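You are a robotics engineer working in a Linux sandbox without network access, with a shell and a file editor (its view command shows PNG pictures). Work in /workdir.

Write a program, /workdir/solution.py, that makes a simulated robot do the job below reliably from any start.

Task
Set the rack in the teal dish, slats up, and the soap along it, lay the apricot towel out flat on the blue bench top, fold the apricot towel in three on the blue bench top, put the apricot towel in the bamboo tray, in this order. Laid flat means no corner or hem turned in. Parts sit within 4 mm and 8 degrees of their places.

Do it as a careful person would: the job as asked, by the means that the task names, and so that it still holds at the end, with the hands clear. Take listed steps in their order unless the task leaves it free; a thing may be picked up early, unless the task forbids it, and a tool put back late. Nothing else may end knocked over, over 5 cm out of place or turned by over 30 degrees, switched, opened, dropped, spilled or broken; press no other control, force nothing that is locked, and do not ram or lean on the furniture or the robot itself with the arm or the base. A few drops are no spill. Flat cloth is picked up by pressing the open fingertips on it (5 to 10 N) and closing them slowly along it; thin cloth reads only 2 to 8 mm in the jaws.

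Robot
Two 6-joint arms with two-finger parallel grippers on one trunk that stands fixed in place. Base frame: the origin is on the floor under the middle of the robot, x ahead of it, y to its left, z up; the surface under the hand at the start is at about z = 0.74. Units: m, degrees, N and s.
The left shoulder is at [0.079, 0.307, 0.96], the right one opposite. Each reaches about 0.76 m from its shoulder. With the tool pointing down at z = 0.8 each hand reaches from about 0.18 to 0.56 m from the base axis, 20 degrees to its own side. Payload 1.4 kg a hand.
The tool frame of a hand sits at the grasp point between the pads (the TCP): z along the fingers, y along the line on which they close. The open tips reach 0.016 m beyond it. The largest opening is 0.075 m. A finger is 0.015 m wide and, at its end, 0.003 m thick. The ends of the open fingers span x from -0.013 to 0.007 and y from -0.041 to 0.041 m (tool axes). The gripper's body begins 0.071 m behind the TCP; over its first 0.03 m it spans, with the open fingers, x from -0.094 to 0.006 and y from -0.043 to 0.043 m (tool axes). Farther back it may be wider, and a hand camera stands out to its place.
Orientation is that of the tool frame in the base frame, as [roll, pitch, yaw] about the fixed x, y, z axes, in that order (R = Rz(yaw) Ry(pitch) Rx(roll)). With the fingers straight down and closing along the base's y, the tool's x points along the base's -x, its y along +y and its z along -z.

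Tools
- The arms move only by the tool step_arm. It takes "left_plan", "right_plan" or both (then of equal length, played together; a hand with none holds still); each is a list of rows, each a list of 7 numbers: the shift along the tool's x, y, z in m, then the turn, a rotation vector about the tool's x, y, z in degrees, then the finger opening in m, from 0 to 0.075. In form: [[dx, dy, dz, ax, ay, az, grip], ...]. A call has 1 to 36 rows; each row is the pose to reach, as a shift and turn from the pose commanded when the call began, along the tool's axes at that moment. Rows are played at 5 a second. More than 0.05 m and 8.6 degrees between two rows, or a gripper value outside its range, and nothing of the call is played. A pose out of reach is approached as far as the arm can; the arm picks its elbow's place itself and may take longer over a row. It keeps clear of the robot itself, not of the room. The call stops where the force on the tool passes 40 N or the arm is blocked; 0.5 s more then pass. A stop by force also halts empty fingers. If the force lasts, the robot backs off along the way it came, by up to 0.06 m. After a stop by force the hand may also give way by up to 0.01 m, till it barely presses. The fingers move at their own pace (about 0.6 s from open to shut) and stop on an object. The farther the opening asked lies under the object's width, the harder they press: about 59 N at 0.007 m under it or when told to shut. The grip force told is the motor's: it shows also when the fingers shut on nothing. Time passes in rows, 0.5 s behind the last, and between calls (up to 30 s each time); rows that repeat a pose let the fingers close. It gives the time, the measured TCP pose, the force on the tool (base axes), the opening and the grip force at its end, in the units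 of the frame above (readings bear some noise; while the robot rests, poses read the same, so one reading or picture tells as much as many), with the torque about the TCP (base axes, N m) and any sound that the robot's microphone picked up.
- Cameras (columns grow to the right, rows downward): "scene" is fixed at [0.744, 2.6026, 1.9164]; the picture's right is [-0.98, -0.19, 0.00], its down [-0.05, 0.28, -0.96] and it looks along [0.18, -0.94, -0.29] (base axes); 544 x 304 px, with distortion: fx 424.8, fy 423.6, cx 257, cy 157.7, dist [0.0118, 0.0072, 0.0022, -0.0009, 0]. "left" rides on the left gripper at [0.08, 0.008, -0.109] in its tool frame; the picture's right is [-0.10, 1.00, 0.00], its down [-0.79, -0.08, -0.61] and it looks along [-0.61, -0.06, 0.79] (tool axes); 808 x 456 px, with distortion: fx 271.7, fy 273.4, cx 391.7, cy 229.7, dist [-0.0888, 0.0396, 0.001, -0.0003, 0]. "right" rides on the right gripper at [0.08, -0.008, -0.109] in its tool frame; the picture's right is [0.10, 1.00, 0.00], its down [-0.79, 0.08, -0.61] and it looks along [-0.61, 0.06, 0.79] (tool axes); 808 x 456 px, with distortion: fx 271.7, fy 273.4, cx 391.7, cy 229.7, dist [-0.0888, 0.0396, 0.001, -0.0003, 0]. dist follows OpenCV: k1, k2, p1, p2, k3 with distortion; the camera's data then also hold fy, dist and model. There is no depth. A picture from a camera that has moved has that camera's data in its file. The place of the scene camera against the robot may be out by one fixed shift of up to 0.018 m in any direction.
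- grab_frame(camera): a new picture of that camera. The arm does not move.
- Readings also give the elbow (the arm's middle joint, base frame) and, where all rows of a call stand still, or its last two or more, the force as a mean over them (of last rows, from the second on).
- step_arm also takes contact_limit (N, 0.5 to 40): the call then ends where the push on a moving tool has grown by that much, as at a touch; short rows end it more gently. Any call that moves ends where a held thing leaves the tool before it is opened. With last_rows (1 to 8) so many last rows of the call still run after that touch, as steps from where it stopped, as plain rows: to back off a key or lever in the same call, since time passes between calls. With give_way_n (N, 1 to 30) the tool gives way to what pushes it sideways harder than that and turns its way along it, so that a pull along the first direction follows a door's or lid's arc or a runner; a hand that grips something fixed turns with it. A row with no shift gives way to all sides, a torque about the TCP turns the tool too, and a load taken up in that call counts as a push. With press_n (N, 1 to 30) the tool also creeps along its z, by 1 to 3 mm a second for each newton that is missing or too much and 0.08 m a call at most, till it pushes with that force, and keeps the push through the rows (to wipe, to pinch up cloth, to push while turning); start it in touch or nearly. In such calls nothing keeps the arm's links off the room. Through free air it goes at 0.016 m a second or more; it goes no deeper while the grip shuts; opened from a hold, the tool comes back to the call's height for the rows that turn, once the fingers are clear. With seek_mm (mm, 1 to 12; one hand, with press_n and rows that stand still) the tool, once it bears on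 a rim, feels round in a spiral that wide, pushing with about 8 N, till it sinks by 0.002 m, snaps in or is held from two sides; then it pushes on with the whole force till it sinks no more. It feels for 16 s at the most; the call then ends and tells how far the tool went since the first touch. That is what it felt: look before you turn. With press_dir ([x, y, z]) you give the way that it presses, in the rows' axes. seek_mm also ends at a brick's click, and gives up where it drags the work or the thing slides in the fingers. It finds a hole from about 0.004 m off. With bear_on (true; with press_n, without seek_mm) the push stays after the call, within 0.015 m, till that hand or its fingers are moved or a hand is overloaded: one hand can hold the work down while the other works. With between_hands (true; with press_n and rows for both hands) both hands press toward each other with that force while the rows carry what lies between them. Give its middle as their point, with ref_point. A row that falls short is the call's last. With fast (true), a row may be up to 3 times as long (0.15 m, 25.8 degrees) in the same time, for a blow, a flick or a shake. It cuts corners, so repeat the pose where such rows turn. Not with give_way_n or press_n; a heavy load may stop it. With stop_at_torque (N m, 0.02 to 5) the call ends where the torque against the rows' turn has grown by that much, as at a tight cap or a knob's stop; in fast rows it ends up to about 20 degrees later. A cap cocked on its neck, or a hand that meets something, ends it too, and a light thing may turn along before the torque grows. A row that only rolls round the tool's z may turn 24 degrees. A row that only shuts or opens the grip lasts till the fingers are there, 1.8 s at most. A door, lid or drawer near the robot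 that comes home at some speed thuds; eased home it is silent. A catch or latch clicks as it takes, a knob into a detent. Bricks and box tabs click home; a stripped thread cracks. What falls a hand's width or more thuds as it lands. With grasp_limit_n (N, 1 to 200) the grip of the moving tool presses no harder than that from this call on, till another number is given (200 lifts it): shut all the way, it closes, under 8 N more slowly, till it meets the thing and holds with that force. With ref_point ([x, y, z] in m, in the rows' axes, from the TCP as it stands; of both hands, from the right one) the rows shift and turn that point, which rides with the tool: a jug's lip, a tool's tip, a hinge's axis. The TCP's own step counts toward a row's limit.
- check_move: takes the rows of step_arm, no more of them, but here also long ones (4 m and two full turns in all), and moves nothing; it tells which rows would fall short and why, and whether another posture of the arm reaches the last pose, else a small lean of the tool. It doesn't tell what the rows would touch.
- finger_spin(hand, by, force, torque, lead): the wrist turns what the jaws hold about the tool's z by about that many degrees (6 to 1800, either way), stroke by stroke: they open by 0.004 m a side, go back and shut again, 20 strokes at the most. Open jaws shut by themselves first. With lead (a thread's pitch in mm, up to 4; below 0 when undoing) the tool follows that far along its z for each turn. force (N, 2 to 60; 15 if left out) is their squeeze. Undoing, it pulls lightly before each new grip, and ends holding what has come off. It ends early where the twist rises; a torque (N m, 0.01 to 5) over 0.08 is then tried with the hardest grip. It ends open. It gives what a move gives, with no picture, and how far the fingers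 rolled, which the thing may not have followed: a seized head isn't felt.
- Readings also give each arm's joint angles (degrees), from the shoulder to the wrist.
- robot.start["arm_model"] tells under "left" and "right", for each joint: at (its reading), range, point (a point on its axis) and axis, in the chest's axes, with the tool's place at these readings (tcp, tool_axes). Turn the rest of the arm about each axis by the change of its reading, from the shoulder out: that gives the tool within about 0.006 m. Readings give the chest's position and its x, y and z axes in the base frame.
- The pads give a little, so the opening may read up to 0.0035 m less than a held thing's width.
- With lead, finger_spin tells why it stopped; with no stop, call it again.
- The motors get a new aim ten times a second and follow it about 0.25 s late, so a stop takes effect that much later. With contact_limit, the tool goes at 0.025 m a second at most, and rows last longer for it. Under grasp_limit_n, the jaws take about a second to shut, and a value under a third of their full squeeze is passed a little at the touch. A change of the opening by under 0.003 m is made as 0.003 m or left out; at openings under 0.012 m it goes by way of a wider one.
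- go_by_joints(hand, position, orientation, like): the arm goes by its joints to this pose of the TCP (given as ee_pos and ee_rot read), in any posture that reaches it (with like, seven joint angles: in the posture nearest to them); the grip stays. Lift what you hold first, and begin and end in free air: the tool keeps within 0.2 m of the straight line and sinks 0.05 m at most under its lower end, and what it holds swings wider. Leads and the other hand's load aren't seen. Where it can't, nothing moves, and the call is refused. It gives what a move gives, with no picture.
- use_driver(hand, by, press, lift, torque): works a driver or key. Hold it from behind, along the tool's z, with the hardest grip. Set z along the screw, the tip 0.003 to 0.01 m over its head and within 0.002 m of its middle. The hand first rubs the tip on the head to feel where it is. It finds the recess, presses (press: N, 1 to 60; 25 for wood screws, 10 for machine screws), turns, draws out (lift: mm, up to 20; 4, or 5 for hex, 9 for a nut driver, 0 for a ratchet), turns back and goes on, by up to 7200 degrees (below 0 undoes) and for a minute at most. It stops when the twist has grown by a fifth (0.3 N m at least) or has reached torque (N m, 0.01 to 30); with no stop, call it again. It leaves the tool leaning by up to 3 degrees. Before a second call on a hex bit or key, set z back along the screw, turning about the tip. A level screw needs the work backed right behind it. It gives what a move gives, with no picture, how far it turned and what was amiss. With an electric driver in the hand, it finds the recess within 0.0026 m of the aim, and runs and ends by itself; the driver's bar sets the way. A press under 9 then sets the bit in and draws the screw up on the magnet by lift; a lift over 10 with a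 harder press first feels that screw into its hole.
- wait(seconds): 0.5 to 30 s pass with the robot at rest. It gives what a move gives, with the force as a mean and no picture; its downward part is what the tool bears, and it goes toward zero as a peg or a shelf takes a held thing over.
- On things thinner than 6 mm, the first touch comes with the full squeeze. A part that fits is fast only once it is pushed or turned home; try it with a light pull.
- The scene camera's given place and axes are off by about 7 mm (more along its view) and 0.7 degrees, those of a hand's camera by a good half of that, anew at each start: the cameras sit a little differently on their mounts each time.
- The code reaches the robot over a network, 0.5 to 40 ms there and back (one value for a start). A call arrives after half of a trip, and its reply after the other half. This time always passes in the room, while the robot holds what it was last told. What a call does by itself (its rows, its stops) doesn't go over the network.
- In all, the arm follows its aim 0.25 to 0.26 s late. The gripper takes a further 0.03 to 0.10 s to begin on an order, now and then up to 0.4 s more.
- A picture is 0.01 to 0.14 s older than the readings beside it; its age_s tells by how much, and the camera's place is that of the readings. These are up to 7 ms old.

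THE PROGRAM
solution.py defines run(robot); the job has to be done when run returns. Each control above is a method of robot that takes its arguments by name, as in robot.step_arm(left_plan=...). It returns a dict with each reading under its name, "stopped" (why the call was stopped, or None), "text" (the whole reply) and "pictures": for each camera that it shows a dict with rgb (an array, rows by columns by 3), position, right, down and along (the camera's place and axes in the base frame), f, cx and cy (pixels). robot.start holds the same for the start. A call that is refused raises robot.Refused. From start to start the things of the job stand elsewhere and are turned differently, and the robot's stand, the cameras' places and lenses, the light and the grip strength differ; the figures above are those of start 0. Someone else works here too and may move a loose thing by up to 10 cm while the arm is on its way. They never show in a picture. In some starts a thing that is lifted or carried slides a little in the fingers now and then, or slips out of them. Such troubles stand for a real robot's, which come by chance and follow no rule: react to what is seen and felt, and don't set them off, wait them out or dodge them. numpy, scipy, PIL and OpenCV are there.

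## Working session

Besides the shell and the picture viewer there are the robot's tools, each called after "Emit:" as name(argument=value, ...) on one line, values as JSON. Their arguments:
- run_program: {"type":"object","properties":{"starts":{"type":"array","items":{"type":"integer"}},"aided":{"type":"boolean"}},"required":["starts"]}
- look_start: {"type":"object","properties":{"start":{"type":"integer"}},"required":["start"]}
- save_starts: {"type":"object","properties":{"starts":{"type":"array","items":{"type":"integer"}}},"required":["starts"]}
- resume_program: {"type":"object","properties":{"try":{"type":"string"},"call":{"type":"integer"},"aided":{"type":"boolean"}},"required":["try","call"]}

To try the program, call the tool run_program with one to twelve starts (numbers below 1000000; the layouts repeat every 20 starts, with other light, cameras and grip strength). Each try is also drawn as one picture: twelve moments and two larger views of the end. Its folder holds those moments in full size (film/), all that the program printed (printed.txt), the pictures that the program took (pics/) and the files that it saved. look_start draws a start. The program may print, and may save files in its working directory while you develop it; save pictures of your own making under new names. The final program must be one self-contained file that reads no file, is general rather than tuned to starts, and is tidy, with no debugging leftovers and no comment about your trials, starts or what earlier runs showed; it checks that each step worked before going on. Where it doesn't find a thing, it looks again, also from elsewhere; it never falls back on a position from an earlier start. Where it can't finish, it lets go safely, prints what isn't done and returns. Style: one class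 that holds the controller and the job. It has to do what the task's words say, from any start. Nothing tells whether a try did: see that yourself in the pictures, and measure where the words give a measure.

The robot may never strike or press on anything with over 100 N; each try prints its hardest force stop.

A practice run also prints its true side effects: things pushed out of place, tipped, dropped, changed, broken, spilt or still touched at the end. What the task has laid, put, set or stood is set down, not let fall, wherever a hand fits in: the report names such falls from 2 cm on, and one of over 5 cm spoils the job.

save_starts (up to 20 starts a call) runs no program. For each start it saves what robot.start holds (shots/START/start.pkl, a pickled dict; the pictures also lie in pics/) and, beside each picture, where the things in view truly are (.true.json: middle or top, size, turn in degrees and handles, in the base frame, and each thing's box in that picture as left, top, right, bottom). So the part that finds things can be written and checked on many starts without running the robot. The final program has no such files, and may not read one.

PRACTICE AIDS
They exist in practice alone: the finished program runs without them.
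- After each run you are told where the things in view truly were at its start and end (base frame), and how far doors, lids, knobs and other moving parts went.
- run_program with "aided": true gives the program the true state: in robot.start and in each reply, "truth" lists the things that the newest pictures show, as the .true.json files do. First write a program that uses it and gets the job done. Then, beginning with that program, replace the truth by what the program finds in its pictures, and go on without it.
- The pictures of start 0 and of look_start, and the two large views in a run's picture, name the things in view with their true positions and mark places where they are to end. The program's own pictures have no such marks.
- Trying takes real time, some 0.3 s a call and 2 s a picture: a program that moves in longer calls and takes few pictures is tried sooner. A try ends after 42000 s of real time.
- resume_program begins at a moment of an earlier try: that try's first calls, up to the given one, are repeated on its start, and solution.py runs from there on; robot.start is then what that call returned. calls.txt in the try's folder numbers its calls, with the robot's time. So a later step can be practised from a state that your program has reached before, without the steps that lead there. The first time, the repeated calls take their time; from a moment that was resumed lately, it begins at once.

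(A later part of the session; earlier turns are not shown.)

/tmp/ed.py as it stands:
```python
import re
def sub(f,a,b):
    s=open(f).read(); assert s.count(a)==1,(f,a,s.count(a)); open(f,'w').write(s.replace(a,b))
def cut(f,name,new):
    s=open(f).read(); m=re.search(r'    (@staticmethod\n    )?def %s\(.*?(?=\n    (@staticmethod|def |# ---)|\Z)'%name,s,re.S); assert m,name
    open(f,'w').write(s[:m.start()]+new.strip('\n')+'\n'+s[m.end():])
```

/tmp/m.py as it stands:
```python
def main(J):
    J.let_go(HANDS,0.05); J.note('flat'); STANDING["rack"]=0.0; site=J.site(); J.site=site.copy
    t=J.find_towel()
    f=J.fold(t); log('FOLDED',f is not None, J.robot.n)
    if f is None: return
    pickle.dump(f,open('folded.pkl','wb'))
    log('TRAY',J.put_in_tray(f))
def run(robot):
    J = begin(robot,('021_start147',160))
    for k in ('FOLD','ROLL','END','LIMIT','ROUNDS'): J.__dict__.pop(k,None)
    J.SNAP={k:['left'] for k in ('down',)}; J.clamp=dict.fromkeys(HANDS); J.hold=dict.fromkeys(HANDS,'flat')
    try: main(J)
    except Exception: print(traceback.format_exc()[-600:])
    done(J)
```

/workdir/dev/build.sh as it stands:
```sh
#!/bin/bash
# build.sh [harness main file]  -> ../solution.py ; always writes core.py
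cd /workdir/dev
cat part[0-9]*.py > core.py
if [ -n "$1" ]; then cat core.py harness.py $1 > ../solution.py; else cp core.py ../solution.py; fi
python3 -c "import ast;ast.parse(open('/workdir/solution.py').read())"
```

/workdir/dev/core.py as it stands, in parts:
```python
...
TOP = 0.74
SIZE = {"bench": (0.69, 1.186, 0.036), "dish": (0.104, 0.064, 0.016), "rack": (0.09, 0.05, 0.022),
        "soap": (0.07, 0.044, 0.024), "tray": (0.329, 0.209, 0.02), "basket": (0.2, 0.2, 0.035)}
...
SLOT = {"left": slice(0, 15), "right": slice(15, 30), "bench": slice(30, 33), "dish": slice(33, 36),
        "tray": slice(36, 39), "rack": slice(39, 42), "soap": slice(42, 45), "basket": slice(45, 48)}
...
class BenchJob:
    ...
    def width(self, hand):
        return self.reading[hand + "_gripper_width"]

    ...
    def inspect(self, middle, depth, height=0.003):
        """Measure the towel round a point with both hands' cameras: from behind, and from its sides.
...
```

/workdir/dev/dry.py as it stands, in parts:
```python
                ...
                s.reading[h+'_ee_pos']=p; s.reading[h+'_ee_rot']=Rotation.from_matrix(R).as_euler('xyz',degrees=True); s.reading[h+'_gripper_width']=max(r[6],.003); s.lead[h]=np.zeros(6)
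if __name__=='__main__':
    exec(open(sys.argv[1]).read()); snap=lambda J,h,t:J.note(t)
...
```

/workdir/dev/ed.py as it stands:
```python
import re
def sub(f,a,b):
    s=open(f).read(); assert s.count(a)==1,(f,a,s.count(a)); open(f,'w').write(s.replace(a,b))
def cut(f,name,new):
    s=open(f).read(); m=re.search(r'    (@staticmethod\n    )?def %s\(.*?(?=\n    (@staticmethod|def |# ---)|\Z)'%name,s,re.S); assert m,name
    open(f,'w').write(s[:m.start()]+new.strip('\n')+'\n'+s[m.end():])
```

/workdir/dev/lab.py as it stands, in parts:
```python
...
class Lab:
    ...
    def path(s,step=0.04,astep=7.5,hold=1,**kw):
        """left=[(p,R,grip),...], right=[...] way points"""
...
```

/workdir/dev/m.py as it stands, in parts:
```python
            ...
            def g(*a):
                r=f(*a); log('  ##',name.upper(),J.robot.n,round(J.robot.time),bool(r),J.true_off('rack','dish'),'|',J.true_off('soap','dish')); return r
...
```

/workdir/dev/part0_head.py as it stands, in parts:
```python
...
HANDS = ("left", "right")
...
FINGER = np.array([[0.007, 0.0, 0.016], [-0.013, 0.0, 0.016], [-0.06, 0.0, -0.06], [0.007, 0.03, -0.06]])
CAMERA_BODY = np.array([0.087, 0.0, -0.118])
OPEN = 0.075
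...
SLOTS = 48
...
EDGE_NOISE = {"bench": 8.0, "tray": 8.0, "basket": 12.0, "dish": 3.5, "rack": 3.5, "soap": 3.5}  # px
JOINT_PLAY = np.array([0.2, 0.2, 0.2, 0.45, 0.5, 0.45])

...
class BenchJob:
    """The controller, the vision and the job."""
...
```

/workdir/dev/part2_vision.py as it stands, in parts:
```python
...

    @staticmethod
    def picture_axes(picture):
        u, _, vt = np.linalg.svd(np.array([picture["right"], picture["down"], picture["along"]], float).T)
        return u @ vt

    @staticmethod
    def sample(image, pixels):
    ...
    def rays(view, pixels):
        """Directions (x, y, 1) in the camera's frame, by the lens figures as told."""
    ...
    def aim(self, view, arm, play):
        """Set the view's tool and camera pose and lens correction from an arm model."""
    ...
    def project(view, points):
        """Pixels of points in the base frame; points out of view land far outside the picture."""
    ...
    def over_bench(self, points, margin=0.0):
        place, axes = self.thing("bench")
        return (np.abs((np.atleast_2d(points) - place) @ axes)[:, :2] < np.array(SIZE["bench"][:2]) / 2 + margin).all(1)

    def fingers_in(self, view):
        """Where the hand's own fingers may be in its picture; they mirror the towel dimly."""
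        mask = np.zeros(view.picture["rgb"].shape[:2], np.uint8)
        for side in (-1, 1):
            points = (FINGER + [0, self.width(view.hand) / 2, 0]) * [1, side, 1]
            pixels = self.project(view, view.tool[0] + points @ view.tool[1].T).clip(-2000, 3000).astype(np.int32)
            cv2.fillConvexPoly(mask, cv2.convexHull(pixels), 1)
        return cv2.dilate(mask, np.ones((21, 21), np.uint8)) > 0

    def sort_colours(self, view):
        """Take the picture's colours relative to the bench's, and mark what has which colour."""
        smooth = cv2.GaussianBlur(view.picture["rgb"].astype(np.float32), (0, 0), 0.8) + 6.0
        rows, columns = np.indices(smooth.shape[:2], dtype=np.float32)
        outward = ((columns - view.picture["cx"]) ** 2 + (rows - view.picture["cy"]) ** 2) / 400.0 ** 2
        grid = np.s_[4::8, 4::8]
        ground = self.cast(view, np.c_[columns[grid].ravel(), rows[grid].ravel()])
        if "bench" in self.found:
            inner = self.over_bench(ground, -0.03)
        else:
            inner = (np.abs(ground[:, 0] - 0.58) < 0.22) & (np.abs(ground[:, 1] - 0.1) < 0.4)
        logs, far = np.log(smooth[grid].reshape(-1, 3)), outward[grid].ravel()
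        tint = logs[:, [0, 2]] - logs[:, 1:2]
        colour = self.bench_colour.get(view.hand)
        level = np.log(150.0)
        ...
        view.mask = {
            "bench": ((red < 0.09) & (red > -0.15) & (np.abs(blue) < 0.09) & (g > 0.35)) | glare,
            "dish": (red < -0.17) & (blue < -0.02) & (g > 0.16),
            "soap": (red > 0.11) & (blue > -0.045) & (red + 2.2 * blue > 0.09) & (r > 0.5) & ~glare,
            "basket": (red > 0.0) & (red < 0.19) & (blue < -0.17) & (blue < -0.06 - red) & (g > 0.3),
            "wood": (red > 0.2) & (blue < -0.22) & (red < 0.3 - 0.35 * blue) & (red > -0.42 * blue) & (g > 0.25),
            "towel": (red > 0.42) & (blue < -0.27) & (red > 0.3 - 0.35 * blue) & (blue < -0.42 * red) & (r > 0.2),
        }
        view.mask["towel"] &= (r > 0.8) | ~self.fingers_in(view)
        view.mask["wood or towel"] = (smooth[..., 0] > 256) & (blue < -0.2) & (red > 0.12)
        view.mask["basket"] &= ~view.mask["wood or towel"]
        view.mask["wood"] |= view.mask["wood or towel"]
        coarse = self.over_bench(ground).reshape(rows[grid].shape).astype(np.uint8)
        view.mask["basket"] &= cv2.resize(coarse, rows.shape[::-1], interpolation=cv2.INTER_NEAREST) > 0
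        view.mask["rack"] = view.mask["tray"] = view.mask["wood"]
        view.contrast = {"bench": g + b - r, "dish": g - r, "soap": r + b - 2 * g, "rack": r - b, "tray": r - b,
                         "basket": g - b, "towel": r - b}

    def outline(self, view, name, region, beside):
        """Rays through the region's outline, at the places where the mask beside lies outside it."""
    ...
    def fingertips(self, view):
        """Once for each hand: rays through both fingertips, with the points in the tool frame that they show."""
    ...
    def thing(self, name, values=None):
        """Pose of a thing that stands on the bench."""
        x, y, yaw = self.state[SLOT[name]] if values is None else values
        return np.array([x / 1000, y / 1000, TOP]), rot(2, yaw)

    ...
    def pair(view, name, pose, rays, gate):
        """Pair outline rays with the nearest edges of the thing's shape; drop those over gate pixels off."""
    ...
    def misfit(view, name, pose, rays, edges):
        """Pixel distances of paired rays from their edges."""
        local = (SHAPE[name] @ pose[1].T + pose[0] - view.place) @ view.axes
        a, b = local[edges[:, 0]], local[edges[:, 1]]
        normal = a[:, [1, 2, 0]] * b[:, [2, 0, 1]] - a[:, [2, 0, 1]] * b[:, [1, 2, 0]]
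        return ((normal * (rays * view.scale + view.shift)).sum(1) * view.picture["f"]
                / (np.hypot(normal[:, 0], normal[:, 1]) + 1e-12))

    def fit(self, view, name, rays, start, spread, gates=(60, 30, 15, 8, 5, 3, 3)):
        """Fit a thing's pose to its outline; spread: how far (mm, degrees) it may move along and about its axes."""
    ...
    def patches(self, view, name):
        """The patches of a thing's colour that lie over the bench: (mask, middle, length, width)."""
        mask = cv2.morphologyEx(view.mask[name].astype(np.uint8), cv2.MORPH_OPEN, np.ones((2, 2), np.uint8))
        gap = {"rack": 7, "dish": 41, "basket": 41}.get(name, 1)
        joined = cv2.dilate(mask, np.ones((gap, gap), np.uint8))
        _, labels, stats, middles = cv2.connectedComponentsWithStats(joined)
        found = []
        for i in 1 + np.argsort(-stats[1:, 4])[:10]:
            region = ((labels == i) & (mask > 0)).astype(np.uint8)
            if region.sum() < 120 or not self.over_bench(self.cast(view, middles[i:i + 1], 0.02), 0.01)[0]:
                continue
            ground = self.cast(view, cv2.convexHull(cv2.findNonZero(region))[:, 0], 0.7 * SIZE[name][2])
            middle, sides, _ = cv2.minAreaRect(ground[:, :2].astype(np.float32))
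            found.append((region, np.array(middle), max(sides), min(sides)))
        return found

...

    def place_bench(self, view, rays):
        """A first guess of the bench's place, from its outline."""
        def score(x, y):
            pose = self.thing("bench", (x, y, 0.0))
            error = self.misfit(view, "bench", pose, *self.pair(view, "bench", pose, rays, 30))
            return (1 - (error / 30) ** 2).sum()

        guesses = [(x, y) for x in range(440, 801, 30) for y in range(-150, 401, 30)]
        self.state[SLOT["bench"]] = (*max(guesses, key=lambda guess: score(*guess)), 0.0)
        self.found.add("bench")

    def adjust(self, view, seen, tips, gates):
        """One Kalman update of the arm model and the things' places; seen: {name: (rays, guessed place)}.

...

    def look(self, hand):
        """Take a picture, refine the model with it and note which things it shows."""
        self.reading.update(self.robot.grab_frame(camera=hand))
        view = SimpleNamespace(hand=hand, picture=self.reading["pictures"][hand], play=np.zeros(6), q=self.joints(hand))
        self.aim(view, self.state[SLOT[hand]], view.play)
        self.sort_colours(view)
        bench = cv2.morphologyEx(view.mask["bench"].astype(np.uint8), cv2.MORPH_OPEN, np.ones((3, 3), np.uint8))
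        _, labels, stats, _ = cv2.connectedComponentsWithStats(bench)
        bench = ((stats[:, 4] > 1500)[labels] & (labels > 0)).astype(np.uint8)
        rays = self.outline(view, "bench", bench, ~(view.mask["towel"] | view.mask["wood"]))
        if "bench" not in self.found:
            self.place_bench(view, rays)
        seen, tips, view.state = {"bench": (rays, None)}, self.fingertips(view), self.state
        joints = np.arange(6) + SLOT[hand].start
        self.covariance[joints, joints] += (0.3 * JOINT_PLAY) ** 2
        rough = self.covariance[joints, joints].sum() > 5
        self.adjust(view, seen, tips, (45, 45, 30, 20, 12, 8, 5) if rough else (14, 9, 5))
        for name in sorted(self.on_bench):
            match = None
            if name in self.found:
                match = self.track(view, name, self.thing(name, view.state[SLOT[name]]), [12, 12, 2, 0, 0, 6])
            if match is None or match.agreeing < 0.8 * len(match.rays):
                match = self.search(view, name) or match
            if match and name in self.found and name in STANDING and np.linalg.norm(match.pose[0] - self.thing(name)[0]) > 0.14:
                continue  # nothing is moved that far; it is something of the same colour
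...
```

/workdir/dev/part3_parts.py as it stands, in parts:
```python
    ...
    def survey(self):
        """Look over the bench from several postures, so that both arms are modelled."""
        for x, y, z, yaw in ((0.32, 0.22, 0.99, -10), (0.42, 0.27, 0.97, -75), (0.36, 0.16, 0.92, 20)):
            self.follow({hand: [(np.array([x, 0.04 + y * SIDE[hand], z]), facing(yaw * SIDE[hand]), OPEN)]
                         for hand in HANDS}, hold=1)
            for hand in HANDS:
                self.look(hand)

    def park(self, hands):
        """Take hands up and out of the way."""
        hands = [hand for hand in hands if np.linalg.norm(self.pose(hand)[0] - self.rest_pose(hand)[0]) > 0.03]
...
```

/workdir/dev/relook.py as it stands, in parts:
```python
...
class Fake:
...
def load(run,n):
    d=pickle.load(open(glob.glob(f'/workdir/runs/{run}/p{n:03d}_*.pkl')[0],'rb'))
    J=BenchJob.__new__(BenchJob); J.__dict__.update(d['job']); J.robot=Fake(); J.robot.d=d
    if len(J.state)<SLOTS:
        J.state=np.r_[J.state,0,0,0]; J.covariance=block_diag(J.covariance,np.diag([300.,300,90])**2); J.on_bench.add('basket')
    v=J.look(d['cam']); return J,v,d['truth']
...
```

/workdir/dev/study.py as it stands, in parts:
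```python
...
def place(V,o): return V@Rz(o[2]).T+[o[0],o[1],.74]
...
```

View /tmp/z.png

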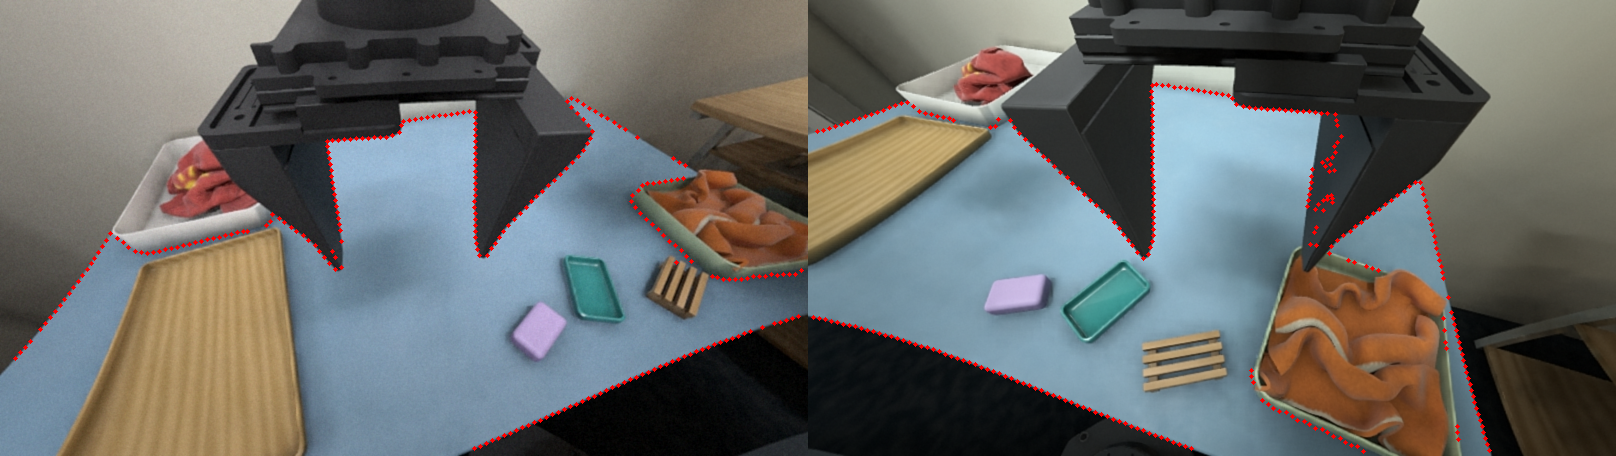

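```bash
cd /workdir/dev; export PYTHONPATH=$PYTHONPATH:.; python3 - <<'E'
from ed import *
cut('part2_vision.py','cast','''    @staticmethod
    def cast(view, rays, height=0.0):
        """Where rays meet the level at a height over the bench top."""
        way = (rays * view.scale + view.shift) @ view.axes.T
        return view.place + way * ((TOP + height - view.place[2]) / np.minimum(way[:, 2], -1e-3))[:, None]
''')
f='part2_vision.py'
sub(f,"self.cast(view, np.c_[columns[grid].ravel(), rows[grid].ravel()])","self.cast(view, self.rays(view, np.c_[columns[grid].ravel(), rows[grid].ravel()]))")
sub(f,"self.cast(view, middles[i:i + 1], 0.02)","self.cast(view, self.rays(view, middles[i:i + 1]), 0.02)")
sub(f,"self.cast(view, cv2.convexHull(cv2.findNonZero(region))[:, 0], 0.7 * SIZE[name][2])","self.cast(view, self.rays(view, cv2.convexHull(cv2.findNonZero(region))[:, 0]), 0.7 * SIZE[name][2])")
cut(f,'place_bench','''    def place_bench(self, view, rays):
        """A first guess of the bench's place: its outline runs along its edges, or inside them round what hides it."""
        def score(x, y):
            self.state[SLOT["bench"]] = x, y, 0.0
            near, edges = self.pair(view, "bench", self.thing("bench"), rays, 30)
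            error = self.misfit(view, "bench", self.thing("bench"), near, edges)
            outside, near_outside = ((~self.over_bench(self.cast(view, some))).sum() for some in (rays, near))
            return (1 - (error / 30) ** 2).sum() - 2 * (outside - near_outside)

        guesses = [(x, y) for x in range(440, 801, 30) for y in range(-150, 401, 30)]
        self.state[SLOT["bench"]] = (*max(guesses, key=lambda guess: score(*guess)), 0.0)
        self.found.add("bench")
''')
E
grep -n "\.cast(" part*.py | wc -l; grep -n "\.cast(" part[3-9]*.py; ./build.sh m.py; sed -i "s/T=T\['blue bench top'\]/T=pickle.load(open(sorted(glob.glob(d+'\/p0*'))[5],'rb'))['truth']['blue bench top']/" /tmp/b4.py; time python3 /tmp/b4.py | awk '{printf "%s | ", $0; if (NR%2==0) print ""}' | sed 's/  */ /g'
```

```text
4
9_start0 guess [-8 20] fit [ 3 -1] best 151 wrong 112 [ -8 110] | 9_start1 guess [-18 -20] fit [-10 11] best 116 wrong 96 [-18 100] | 
_start11 guess [ 2 20] fit [ 5 28] best 143 wrong 99 [ 32 -100] | _start15 guess [-28 10] fit [4 6] best 167 wrong 137 [ 2 130] | 
_start16 guess [ 2 10] fit [ 9 31] best 148 wrong 93 [ 2 100] | _start17 guess [-38 0] fit [-5 3] best 102 wrong 89 [-38 90] | 
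9_start2 guess [32 20] fit [-11 -2] best 119 wrong 85 [ 32 110] | 9_start5 guess [ 2 -20] fit [0 8] best 185 wrong 104 [ 2 -110] | 
9_start6 guess [-18 -20] fit [0 4] best 151 wrong 99 [-108 -20] | 9_start8 guess [ 2 -20] fit [ 6 -26] best 186 wrong 132 [ 2 100] | 
start102 guess [32 20] fit [0 4] best 99 wrong 76 [ 32 110] | start103 guess [12 30] fit [-9 -2] best 117 wrong 112 [ 12 120] | 
start106 guess [-18 10] fit [ 0 10] best 143 wrong 104 [-18 100] | start111 guess [32 20] fit [12 29] best 147 wrong 105 [ 32 -100] | 
start115 guess [ 2 40] fit [ 9 13] best 169 wrong 158 [ 2 130] | start117 guess [-8 0] fit [2 6] best 125 wrong 83 [-38 90] | 
_start80 guess [ -8 -10] fit [-5 2] best 129 wrong 102 [ -8 110] | _start81 guess [-18 10] fit [-10 11] best 126 wrong 82 [-18 100] | 
_start85 guess [ 2 -20] fit [-7 12] best 167 wrong 110 [ 2 -110] | _start88 guess [ 2 10] fit [-12 -3] best 167 wrong 122 [ 2 100] | 
_start93 guess [ 2 40] fit [-1 6] best 127 wrong 97 [ 2 100] | _start96 guess [ 2 10] fit [-9 2] best 188 wrong 90 [ 2 100] | 
start120 guess [ -8 -10] fit [-4 0] best 124 wrong 104 [ -8 110] | start121 guess [-18 10] fit [-14 14] best 123 wrong 83 [-18 100] | 
start122 guess [32 50] fit [-6 -4] best 115 wrong 85 [ 32 110] | start123 guess [12 60] fit [-6 -4] best 122 wrong 110 [ 12 120] | 
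start144 guess [-18 -20] fit [0 6] best 155 wrong 91 [-108 -20] | start145 guess [ 2 -20] fit [-9 10] best 157 wrong 104 [ 2 -110] | 
start146 guess [-18 -20] fit [-1 1] best 111 wrong 79 [-108 -20] | start147 guess [2 0] fit [-8 5] best 183 wrong 120 [ 2 120] | 
start168 guess [ 2 -20] fit [ -4 -12] best 165 wrong 101 [ 2 100] | start169 guess [22 10] fit [-4 2] best 170 wrong 128 [ 22 100] | 
start170 guess [ -8 -30] fit [-5 3] best 146 wrong 91 [-128 -30] | start171 guess [32 20] fit [14 29] best 135 wrong 98 [ 32 -100] | 
start200 guess [-8 20] fit [-2 0] best 138 wrong 125 [ -8 110] | start201 guess [-18 -20] fit [-11 10] best 117 wrong 76 [-18 100] | 
start202 guess [32 20] fit [-2 -4] best 74 wrong 61 [ 32 140] | start204 guess [-18 -20] fit [-6 2] best 155 wrong 98 [-108 -20] | 
start205 guess [ 2 -50] fit [-7 2] best 173 wrong 134 [ 2 -110] | start208 guess [ 2 10] fit [-8 5] best 172 wrong 130 [ 2 100] | 
start209 guess [-8 10] fit [-13 1] best 169 wrong 113 [ -8 100] | start210 guess [-8 0] fit [ 1 -1] best 136 wrong 112 [ -8 120] | 
start211 guess [ 2 20] fit [ 3 13] best 139 wrong 93 [ 2 -160] | start213 guess [ 2 10] fit [-2 6] best 132 wrong 114 [ 2 100] | 
start215 guess [-28 10] fit [8 0] best 149 wrong 139 [ 2 130] | start216 guess [ 2 10] fit [-11 5] best 166 wrong 97 [ 2 100] | 
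start303 guess [12 60] fit [-5 0] best 110 wrong 108 [ 12 120] | start305 guess [ 2 -20] fit [3 3] best 178 wrong 122 [ 2 -110] | 
start306 guess [-18 -20] fit [2 8] best 165 wrong 101 [-108 -20] | start307 guess [ 2 -30] fit [ 34 -22] best 176 wrong 107 [ 2 120] | 
start309 guess [22 10] fit [-11 2] best 172 wrong 120 [ 22 100] | start311 guess [ 2 20] fit [ 2 20] best 147 wrong 99 [ 2 -100] | 
start312 guess [-18 180] fit [ 5 130] best 93 wrong 93 [-18 180] | start313 guess [ 2 10] fit [10 -1] best 130 wrong 98 [ 2 100] | 
start314 guess [ 2 20] fit [-9 4] best 141 wrong 66 [ 2 110] | start317 guess [-8 30] fit [4 5] best 128 wrong 96 [ -8 120] | 
start318 guess [-8 10] fit [12 -3] best 126 wrong 118 [ -8 130] | start319 guess [ 2 40] fit [ 3 26] best 163 wrong 132 [ 2 100] | 
real	0m17.099s
user	0m31.874s
sys	0m0.639s
```

```bash
cd /workdir/dev; export PYTHONPATH=$PYTHONPATH:.; python3 - <<'E'
from ed import *
f='part2_vision.py'
cut(f,'place_bench','''    def place_bench(self, view, rays):
        """A first guess of the bench's place: of fits from several places, the one that most of its outline agrees with."""
        def agreeing(place, gate):
            return len(self.pair(view, "bench", self.thing("bench", place), rays, gate)[0])

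        fits = []
        for y in range(-150, 401, 60):
            self.aim(view, self.state[SLOT[view.hand]], np.zeros(6))
            self.state[SLOT["bench"]] = max(((x, y, 0.0) for x in range(440, 801, 30)), key=lambda place: agreeing(place, 20))
            view.state, view.play = self.state, np.zeros(6)
            self.adjust(view, {"bench": (rays, None)}, [], ROUGH_GATES)
            fits.append((agreeing(view.state[SLOT["bench"]], 3), view.state[SLOT["bench"]]))
        self.state[SLOT["bench"]], view.play = max(fits, key=lambda fit: fit[0])[1], np.zeros(6)
        self.aim(view, self.state[SLOT[view.hand]], view.play)
        self.found.add("bench")
''')
sub(f,"(45, 45, 30, 20, 12, 8, 5) if rough","ROUGH_GATES if rough")
sub('part0_head.py',"JOINT_PLAY =","ROUGH_GATES = (45, 45, 30, 20, 12, 8, 5)  # px within which edges are paired, round by round, while an arm is little known\nJOINT_PLAY =")
E
./build.sh m.py; python3 - <<'E'
s=open('/tmp/b4.py').read()
s=s.replace('''"        self.S={g:score(*g) for g in guesses}; self.state[SLOT['bench']]=(*max(self.S,key=self.S.get),0.)\\n''','''"        self.S={tuple(g[:2]):n for n,g in fits}\\n''').replace("t)>95)","t)>60)")
open('/tmp/b4.py','w').write(s)
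E
time python3 /tmp/b4.py | awk '{printf "%s | ", $0; if (NR%2==0) print ""}' | sed 's/  */ /g'
```

```text
9_start0 guess [-3 -6] fit [ 3 -1] best 139 wrong 110 [ 0 -163] | 9_start1 guess [ 12 -67] fit [-12 10] best 93 wrong 93 [ 12 -67] | 
_start11 guess [ 23 -17] fit [ 3 25] best 146 wrong 145 [ 23 -94] | _start15 guess [5 9] fit [4 6] best 185 wrong 139 [ 3 234] | 
_start16 guess [ 33 -63] fit [22 -8] best 132 wrong 132 [ 33 -63] | _start17 guess [-3 18] fit [-5 3] best 113 wrong 93 [ 4 -83] | 
9_start2 guess [-5 1] fit [-11 -2] best 109 wrong 65 [ 32 -91] | 9_start5 guess [ 8 -12] fit [0 8] best 166 wrong 148 [ 26 -93] | 
9_start6 guess [0 1] fit [0 4] best 134 wrong 84 [ -2 -81] | 9_start8 guess [ 12 -26] fit [ 5 -24] best 158 wrong 128 [ 24 183] | 
start102 guess [-2 9] fit [-1 3] best 69 wrong 37 [ 34 -97] | start103 guess [ 3 17] fit [-9 -2] best 101 wrong 84 [ 5 136] | 
start106 guess [3 4] fit [ 1 10] best 139 wrong 94 [ -1 -66] | start111 guess [ 52 -47] fit [ 8 22] best 143 wrong 143 [ 52 -47] | 
start115 guess [10 20] fit [10 13] best 186 wrong 139 [ 11 257] | start117 guess [ 4 14] fit [2 6] best 130 wrong 100 [ 0 -270] | 
_start80 guess [ 8 -30] fit [-4 2] best 130 wrong 109 [ 15 -160] | _start81 guess [19 43] fit [-9 11] best 92 wrong 86 [ 20 -210] | 
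_start85 guess [9 6] fit [-6 12] best 154 wrong 143 [ 7 -92] | _start88 guess [ -8 -16] fit [-12 -4] best 145 wrong 131 [53 55] | 
_start93 guess [ 23 -45] fit [ 12 -29] best 122 wrong 121 [ 21 -73] | _start96 guess [-2 19] fit [-9 3] best 167 wrong 140 [ 37 -72] | 
start120 guess [ 11 -21] fit [-3 -2] best 117 wrong 104 [ 18 -167] | start121 guess [ 10 223] fit [-11 250] best 86 wrong 86 [ 10 223] | 
start122 guess [-8 28] fit [-6 -4] best 111 wrong 76 [ -7 243] | start123 guess [-1 37] fit [-6 -4] best 96 wrong 83 [ 0 245] | 
start144 guess [0 8] fit [1 6] best 149 wrong 98 [ -4 218] | start145 guess [ 7 -6] fit [-9 11] best 152 wrong 140 [ 1 -102] | 
start146 guess [-2 -5] fit [-1 1] best 111 wrong 77 [ -7 -88] | start147 guess [ 1 -5] fit [-8 5] best 148 wrong 124 [ 32 -51] | 
start168 guess [ 0 -23] fit [ -4 -12] best 142 wrong 121 [ 55 130] | start169 guess [ 4 -3] fit [-4 2] best 172 wrong 128 [ 36 247] | 
start170 guess [ 10 -41] fit [-5 3] best 136 wrong 115 [ 12 -146] | start171 guess [24 33] fit [14 31] best 132 wrong 128 [32 66] | 
start200 guess [ 7 -15] fit [-2 0] best 113 wrong 92 [ 15 -104] | start201 guess [-7 -3] fit [-11 10] best 111 wrong 87 [ -7 112] | 
start202 guess [ 12 252] fit [ 0 236] best 68 wrong 68 [ 12 252] | start204 guess [-9 -3] fit [-6 2] best 132 wrong 87 [-15 199] | 
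start205 guess [-3 -5] fit [-7 5] best 160 wrong 141 [ -7 -64] | start208 guess [-7 -2] fit [-8 5] best 168 wrong 122 [54 45] | 
start209 guess [-8 -1] fit [-13 0] best 178 wrong 124 [ 34 221] | start210 guess [ 0 -13] fit [ 1 -1] best 107 wrong 97 [ -9 193] | 
start211 guess [ 38 -89] fit [21 7] best 149 wrong 149 [ 38 -89] | start213 guess [ 34 -45] fit [ 5 -31] best 124 wrong 120 [36 49] | 
start215 guess [ 9 -1] fit [8 0] best 169 wrong 130 [ 10 251] | start216 guess [ 10 -12] fit [ -4 -13] best 144 wrong 133 [ 18 -66] | 
start303 guess [27 51] fit [-5 0] best 85 wrong 83 [ 4 138] | start305 guess [ 17 -122] fit [ 19 -54] best 145 wrong 145 [ 17 -122] | 
start306 guess [ 2 10] fit [2 8] best 162 wrong 115 [ -5 -75] | start307 guess [ 37 -17] fit [ 34 -21] best 147 wrong 131 [ 40 -78] | 
start309 guess [-3 6] fit [-11 2] best 171 wrong 122 [ 18 212] | start311 guess [ 45 -127] fit [ 15 -12] best 141 wrong 141 [ 45 -127] | 
start312 guess [11 30] fit [ 5 -1] best 102 wrong 71 [ 11 247] | start313 guess [23 26] fit [11 0] best 120 wrong 110 [ 25 -113] | 
start314 guess [-3 25] fit [-9 4] best 103 wrong 63 [ 4 340] | start317 guess [ 5 30] fit [4 5] best 135 wrong 126 [ -8 -82] | 
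start318 guess [15 1] fit [12 -3] best 168 wrong 129 [ 15 -72] | start319 guess [25 62] fit [ 3 28] best 130 wrong 130 [25 62] | 
real	0m17.254s
user	0m31.894s
sys	0m0.461s
```

```bash
cd /workdir/dev; export PYTHONPATH=$PYTHONPATH:.; python3 - <<'E'
from ed import *
f='part2_vision.py'
cut(f,'place_bench','''    def place_bench(self, views):
        """A first guess of the bench's place: its outlines run along its edges, or inside them round what hides it."""
        def score(view, place):
            self.state[SLOT["bench"]] = place
            near, edges = self.pair(view, "bench", self.thing("bench"), view.bench, 30)
            error = self.misfit(view, "bench", self.thing("bench"), near, edges)
            outside, near_outside = ((~self.over_bench(self.cast(view, rays))).sum() for rays in (view.bench, near))
            return (1 - (error / 30) ** 2).sum() - 2 * (outside - near_outside)

        guesses = [(x, y, 0.0) for x in range(440, 801, 30) for y in range(-150, 401, 30)]
        self.state[SLOT["bench"]] = max(guesses, key=lambda place: sum(score(view, place) for view in views))
        self.found.add("bench")
''')
sub(f,"ROUGH_GATES if rough","(45, 45, 30, 20, 12, 8, 5) if rough")
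sub('part0_head.py',"ROUGH_GATES = (45, 45, 30, 20, 12, 8, 5)  # px within which edges are paired, round by round, while an arm is little known\n","")
sub(f,'''    def look(self, hand):
        """Take a picture, refine the model with it and note which things it shows."""
''','''    def take_view(self, hand):
        """A hand's picture, with its colours sorted and the rays through the bench's outline."""
''')
sub(f,'''        rays = self.outline(view, "bench", bench, ~(view.mask["towel"] | view.mask["wood"]))
        if "bench" not in self.found:
            self.place_bench(view, rays)
        seen, tips, view.state = {"bench": (rays, None)}, self.fingertips(view), self.state
''','''        view.bench = self.outline(view, "bench", bench, ~(view.mask["towel"] | view.mask["wood"]))
        return view

    def look(self, hand):
        """Take a picture, refine the model with it and note which things it shows."""
        view = self.take_view(hand)
        seen, tips, view.state = {"bench": (view.bench, None)}, self.fingertips(view), self.state
''')
sub('part3_parts.py','''                         for hand in HANDS}, hold=1)
            for hand in HANDS:
                self.look(hand)
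''','''                         for hand in HANDS}, hold=1)
            if "bench" not in self.found:
                self.place_bench([self.take_view(hand) for hand in HANDS])
            for hand in HANDS:
                self.look(hand)
''')
E
./build.sh m.py; cat > /tmp/b4.py <<'E'
from relook import *
import os,time,inspect,core,textwrap
from multiprocessing import Pool
src=inspect.getsource(BenchJob.place_bench).replace("        self.found.add","        b=self.state.copy(); self.S={g[:2]:sum(score(v,g) for v in views) for g in guesses}; self.state=b\n        self.found.add")
ns=dict(vars(core)); exec(textwrap.dedent(src),ns); BenchJob.place_bench=ns['place_bench']
def one(d):
    P={h:pickle.load(open(glob.glob(d+f'/p00{n}_*')[0],'rb')) for n,h in ((2,'left'),(3,'right'))}
    class F:
        def grab_frame(s,camera): return {'pictures':{camera:P[camera]['pic']}}
    J=BenchJob.__new__(BenchJob); J.__dict__.update(P['left']['job']); J.robot=F()
    if len(J.state)<SLOTS: J.state=np.r_[J.state,0,0,0]; J.covariance=block_diag(J.covariance,np.diag([300.,300,90])**2); J.on_bench.add('basket')
    J.place_bench([J.take_view(h) for h in HANDS]); [J.look(h) for h in HANDS]
    T=pickle.load(open(sorted(glob.glob(d+'/p0*'))[5],'rb'))['truth']['blue bench top']; t=np.array(T.get('top',T.get('centre'))[:2])*1e3
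    b=max(J.S,key=J.S.get); o=max((s,g) for g,s in J.S.items() if np.linalg.norm(np.array(g)-t)>135)
    return '%s %s fit %s %.0f/%.0f'%(os.path.basename(d)[-4:],(b-t).round().astype(int),(J.state[30:32]-t).round().astype(int),J.S[b],o[0])
if __name__=='__main__':
    D=[d for d in sorted(glob.glob('/workdir/runs/03[57]*')+glob.glob('/workdir/runs/02[01]*')+glob.glob('/workdir/runs/019*')) if glob.glob(d+'/p002_*')]
    print('\n'.join(Pool(2).map(one,D)))
E
time python3 /tmp/b4.py | awk '{printf "%s | ", $0; if (NR%3==0) print ""}' | sed 's/  */ /g'
```

```text
art0 [ -8 -10] fit [5 1] 272/115 | art1 [-18 -20] fit [-8 -1] 236/181 | rt11 [ 2 -10] fit [-2 19] 230/182 | 
rt15 [ 2 10] fit [3 3] 330/182 | rt16 [ 2 10] fit [-1 -7] 305/162 | rt17 [-8 30] fit [-7 0] 260/134 | 
art2 [ 2 -10] fit [-2 -4] 221/57 | art5 [ 2 -50] fit [ 3 -8] 305/194 | art6 [-18 10] fit [-3 1] 260/117 | 
art8 [ 2 -20] fit [ 13 -19] 313/151 | t102 [ 2 -10] fit [-5 -3] 155/77 | t103 [12 0] fit [-10 -4] 239/145 | 
t106 [-18 10] fit [-1 4] 238/72 | t111 [ 2 -10] fit [5 3] 252/191 | t115 [ 2 10] fit [6 7] 352/200 | 
t117 [-8 0] fit [-3 3] 277/153 | rt80 [ -8 -10] fit [2 3] 280/137 | rt81 [-18 -20] fit [-6 -3] 266/145 | 
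rt85 [ 2 -20] fit [-3 0] 261/166 | rt88 [-28 -20] fit [-3 -4] 277/119 | rt93 [ 2 10] fit [ -1 -10] 233/172 | 
rt96 [ 2 10] fit [-6 -3] 340/144 | t120 [ -8 -10] fit [ 0 -4] 289/158 | t121 [-18 -20] fit [-8 -1] 258/152 | 
t122 [ 2 -10] fit [ 1 -7] 142/64 | t123 [12 30] fit [-5 -4] 283/114 | t144 [ 12 -20] fit [-4 6] 274/98 | 
t145 [-28 -20] fit [-6 -2] 264/172 | t146 [-18 -20] fit [-2 0] 171/121 | t147 [ 2 -30] fit [ 1 -15] 294/141 | 
t168 [ 2 -20] fit [ 1 -5] 278/120 | t169 [ -8 -20] fit [-1 2] 307/162 | t170 [-8 0] fit [-7 -5] 294/129 | 
t171 [ 2 -10] fit [ 0 10] 238/190 | t200 [ -8 -10] fit [-1 5] 270/155 | t201 [-18 -20] fit [-11 1] 244/153 | 
t202 [-28 20] fit [-108 0] 92/44 | t204 [-18 -20] fit [-10 3] 229/50 | t205 [ 2 -50] fit [ -1 -13] 283/212 | 
t208 [ 2 -20] fit [-2 4] 320/158 | t209 [ -8 -20] fit [-7 2] 327/175 | t210 [-8 0] fit [-1 -6] 289/103 | 
t211 [ 2 -10] fit [3 4] 255/192 | t213 [ 2 -20] fit [-2 -2] 271/183 | t215 [ 2 10] fit [4 1] 307/176 | 
t216 [-28 10] fit [-8 -9] 243/159 | t303 [12 0] fit [-6 -6] 259/114 | t305 [ 2 -50] fit [ 4 -6] 260/176 | 
t306 [-18 10] fit [-3 4] 270/106 | t307 [ 2 -30] fit [ 24 -16] 287/160 | t309 [-8 10] fit [-6 3] 340/149 | 
t311 [ 2 -10] fit [-1 1] 256/199 | t312 [-18 0] fit [-1 -6] 252/111 | t313 [ 2 -20] fit [ 9 -7] 269/183 | 
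t314 [ 2 20] fit [-7 4] 170/5 | t317 [-8 0] fit [-1 -2] 290/119 | t318 [-8 10] fit [10 -2] 288/159 | 
t319 [ 2 10] fit [ 0 -12] 309/181 | 
real	0m36.214s
user	1m7.180s
sys	0m1.948s
```

```bash
cd /workdir/dev; export PYTHONPATH=$PYTHONPATH:.; python3 - <<'E'
from ed import *
f='part2_vision.py'
cut(f,'fingers_in','''    def gripper_in(self, view):
        """Where the hand's own gripper may be in its picture."""
        mask = np.zeros(view.picture["rgb"].shape[:2], np.uint8)
        for points in (GRIPPER_BODY, *((FINGER + [0, self.width(view.hand) / 2, 0]) * [1, side, 1] for side in (-1, 1))):
            pixels = self.project(view, view.tool[0] + points @ view.tool[1].T).clip(-2000, 3000).astype(np.int32)
            cv2.fillConvexPoly(mask, cv2.convexHull(pixels), 1)
        return cv2.dilate(mask, np.ones((21, 21), np.uint8)) > 0
''')
sub(f,'''        view.mask["towel"] &= (r > 0.8) | ~self.fingers_in(view)
''','''        view.mask["gripper"] = self.gripper_in(view)
        view.mask["towel"] &= (r > 0.8) | ~view.mask["gripper"]  # the fingers mirror the towel dimly
''')
sub(f,'''~(view.mask["towel"] | view.mask["wood"]))''','''~np.any([view.mask[name] for name in ("towel", "wood", "basket", "gripper")], 0))''')
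sub('part0_head.py',"CAMERA_BODY =","GRIPPER_BODY = np.array([[x, y, -0.068] for x in (-0.094, 0.006) for y in (-0.06, 0.06)])\nCAMERA_BODY =")
E
./build.sh m.py; grep -n fingers_in part*.py; cat > /tmp/b3.py <<'E'
from relook import *
rows=[]
for r in ('035_start202','037_start312'):
  row=[]
  for n in (2,3):
    d=pickle.load(open(glob.glob(f'/workdir/runs/{r}/p{n:03d}_*.pkl')[0],'rb')); J=BenchJob.__new__(BenchJob); J.__dict__.update(d['job']); J.robot=Fake(); J.robot.d=d
    v=J.take_view(d['cam']); im=v.picture['rgb'].copy(); rays=v.bench; im[v.mask['gripper'],1]=160
    for p in J.project(v,v.place+(rays*v.scale+v.shift)@v.axes.T): cv2.circle(im,tuple(p.round().astype(int).tolist()),2,(255,0,0),-1)
    row.append(im[::-1,::-1])
  rows.append(np.hstack(row))
cv2.imwrite('/tmp/z.png',cv2.resize(np.vstack(rows),None,fx=.8,fy=.8)[...,::-1])
E
python3 /tmp/b3.py;  python3 /tmp/b4.py | awk '{printf "%s | ", $0; if (NR%3==0) print ""}' | sed 's/  */ /g'
```

```text
art0 [ -8 -10] fit [5 1] 214/100 | art1 [-18 -20] fit [-9 -1] 177/110 | rt11 [ 2 -10] fit [-10 4] 187/150 | 
rt15 [ 2 10] fit [3 3] 290/100 | rt16 [ 2 10] fit [-6 -1] 270/100 | rt17 [-8 30] fit [-11 -1] 214/82 | 
art2 [ 2 -10] fit [-3 -5] 141/-18 | art5 [ 2 -50] fit [ 4 -8] 261/163 | art6 [-18 10] fit [-3 0] 190/89 | 
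art8 [ 2 -20] fit [-4 2] 278/75 | t102 [ 2 -10] fit [-7 -2] 72/-6 | t103 [12 0] fit [-12 -5] 181/85 | 
t106 [-18 10] fit [-1 4] 176/85 | t111 [ 2 -10] fit [-1 4] 216/161 | t115 [ 2 10] fit [4 7] 302/112 | 
t117 [-8 0] fit [-8 1] 225/95 | rt80 [ -8 -10] fit [0 4] 224/110 | rt81 [-18 -20] fit [-7 -2] 184/86 | 
rt85 [ 2 -20] fit [-4 -1] 235/142 | rt88 [-28 10] fit [-10 3] 249/103 | rt93 [ 2 10] fit [-5 -7] 202/147 | 
rt96 [ 2 10] fit [-7 -3] 295/122 | t120 [ -8 -10] fit [-1 0] 242/103 | t121 [-18 -20] fit [-10 0] 170/85 | 
t122 [ 2 -40] fit [ 6 -16] 73/-2 | t123 [12 30] fit [-5 -4] 206/78 | t144 [ 12 -20] fit [-5 5] 209/67 | 
t145 [-28 -20] fit [-6 -2] 233/152 | t146 [-18 -20] fit [-1 -1] 111/63 | t147 [ 2 -30] fit [ -2 -11] 254/103 | 
t168 [ 2 -20] fit [-6 3] 251/68 | t169 [ -8 -20] fit [-2 3] 266/99 | t170 [-8 0] fit [-8 -5] 231/96 | 
t171 [ 2 -10] fit [-8 -6] 203/162 | t200 [ -8 -10] fit [-2 1] 222/143 | t201 [-18 -20] fit [-12 1] 186/97 | 
t202 [-28 20] fit [-129 0] 41/6 | t204 [ 12 -20] fit [-8 2] 166/67 | t205 [ 2 -50] fit [ 0 -13] 246/182 | 
t208 [ 2 -20] fit [-4 4] 283/94 | t209 [ -8 -20] fit [-8 3] 283/107 | t210 [-8 0] fit [-2 -7] 215/87 | 
t211 [ 2 -10] fit [-3 4] 218/168 | t213 [ 2 -20] fit [-5 0] 243/163 | t215 [ 2 10] fit [ 1 -2] 274/142 | 
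t216 [ 2 -20] fit [-12 -3] 205/118 | t303 [12 0] fit [-8 -5] 199/74 | t305 [ 2 -50] fit [ 3 -6] 229/148 | 
t306 [-18 10] fit [-5 3] 198/86 | t307 [ 2 -30] fit [ 0 -10] 252/128 | t309 [-8 10] fit [-8 4] 286/97 | 
t311 [ 2 -10] fit [-8 -1] 221/169 | t312 [-18 0] fit [-8 -9] 196/91 | t313 [ 2 -20] fit [ 1 -5] 238/155 | 
t314 [ 2 20] fit [-9 4] 122/-27 | t317 [-8 0] fit [-11 -3] 228/74 | t318 [-8 10] fit [ 8 -2] 263/92 | 
t319 [ 2 10] fit [-6 -6] 261/107 | 
```

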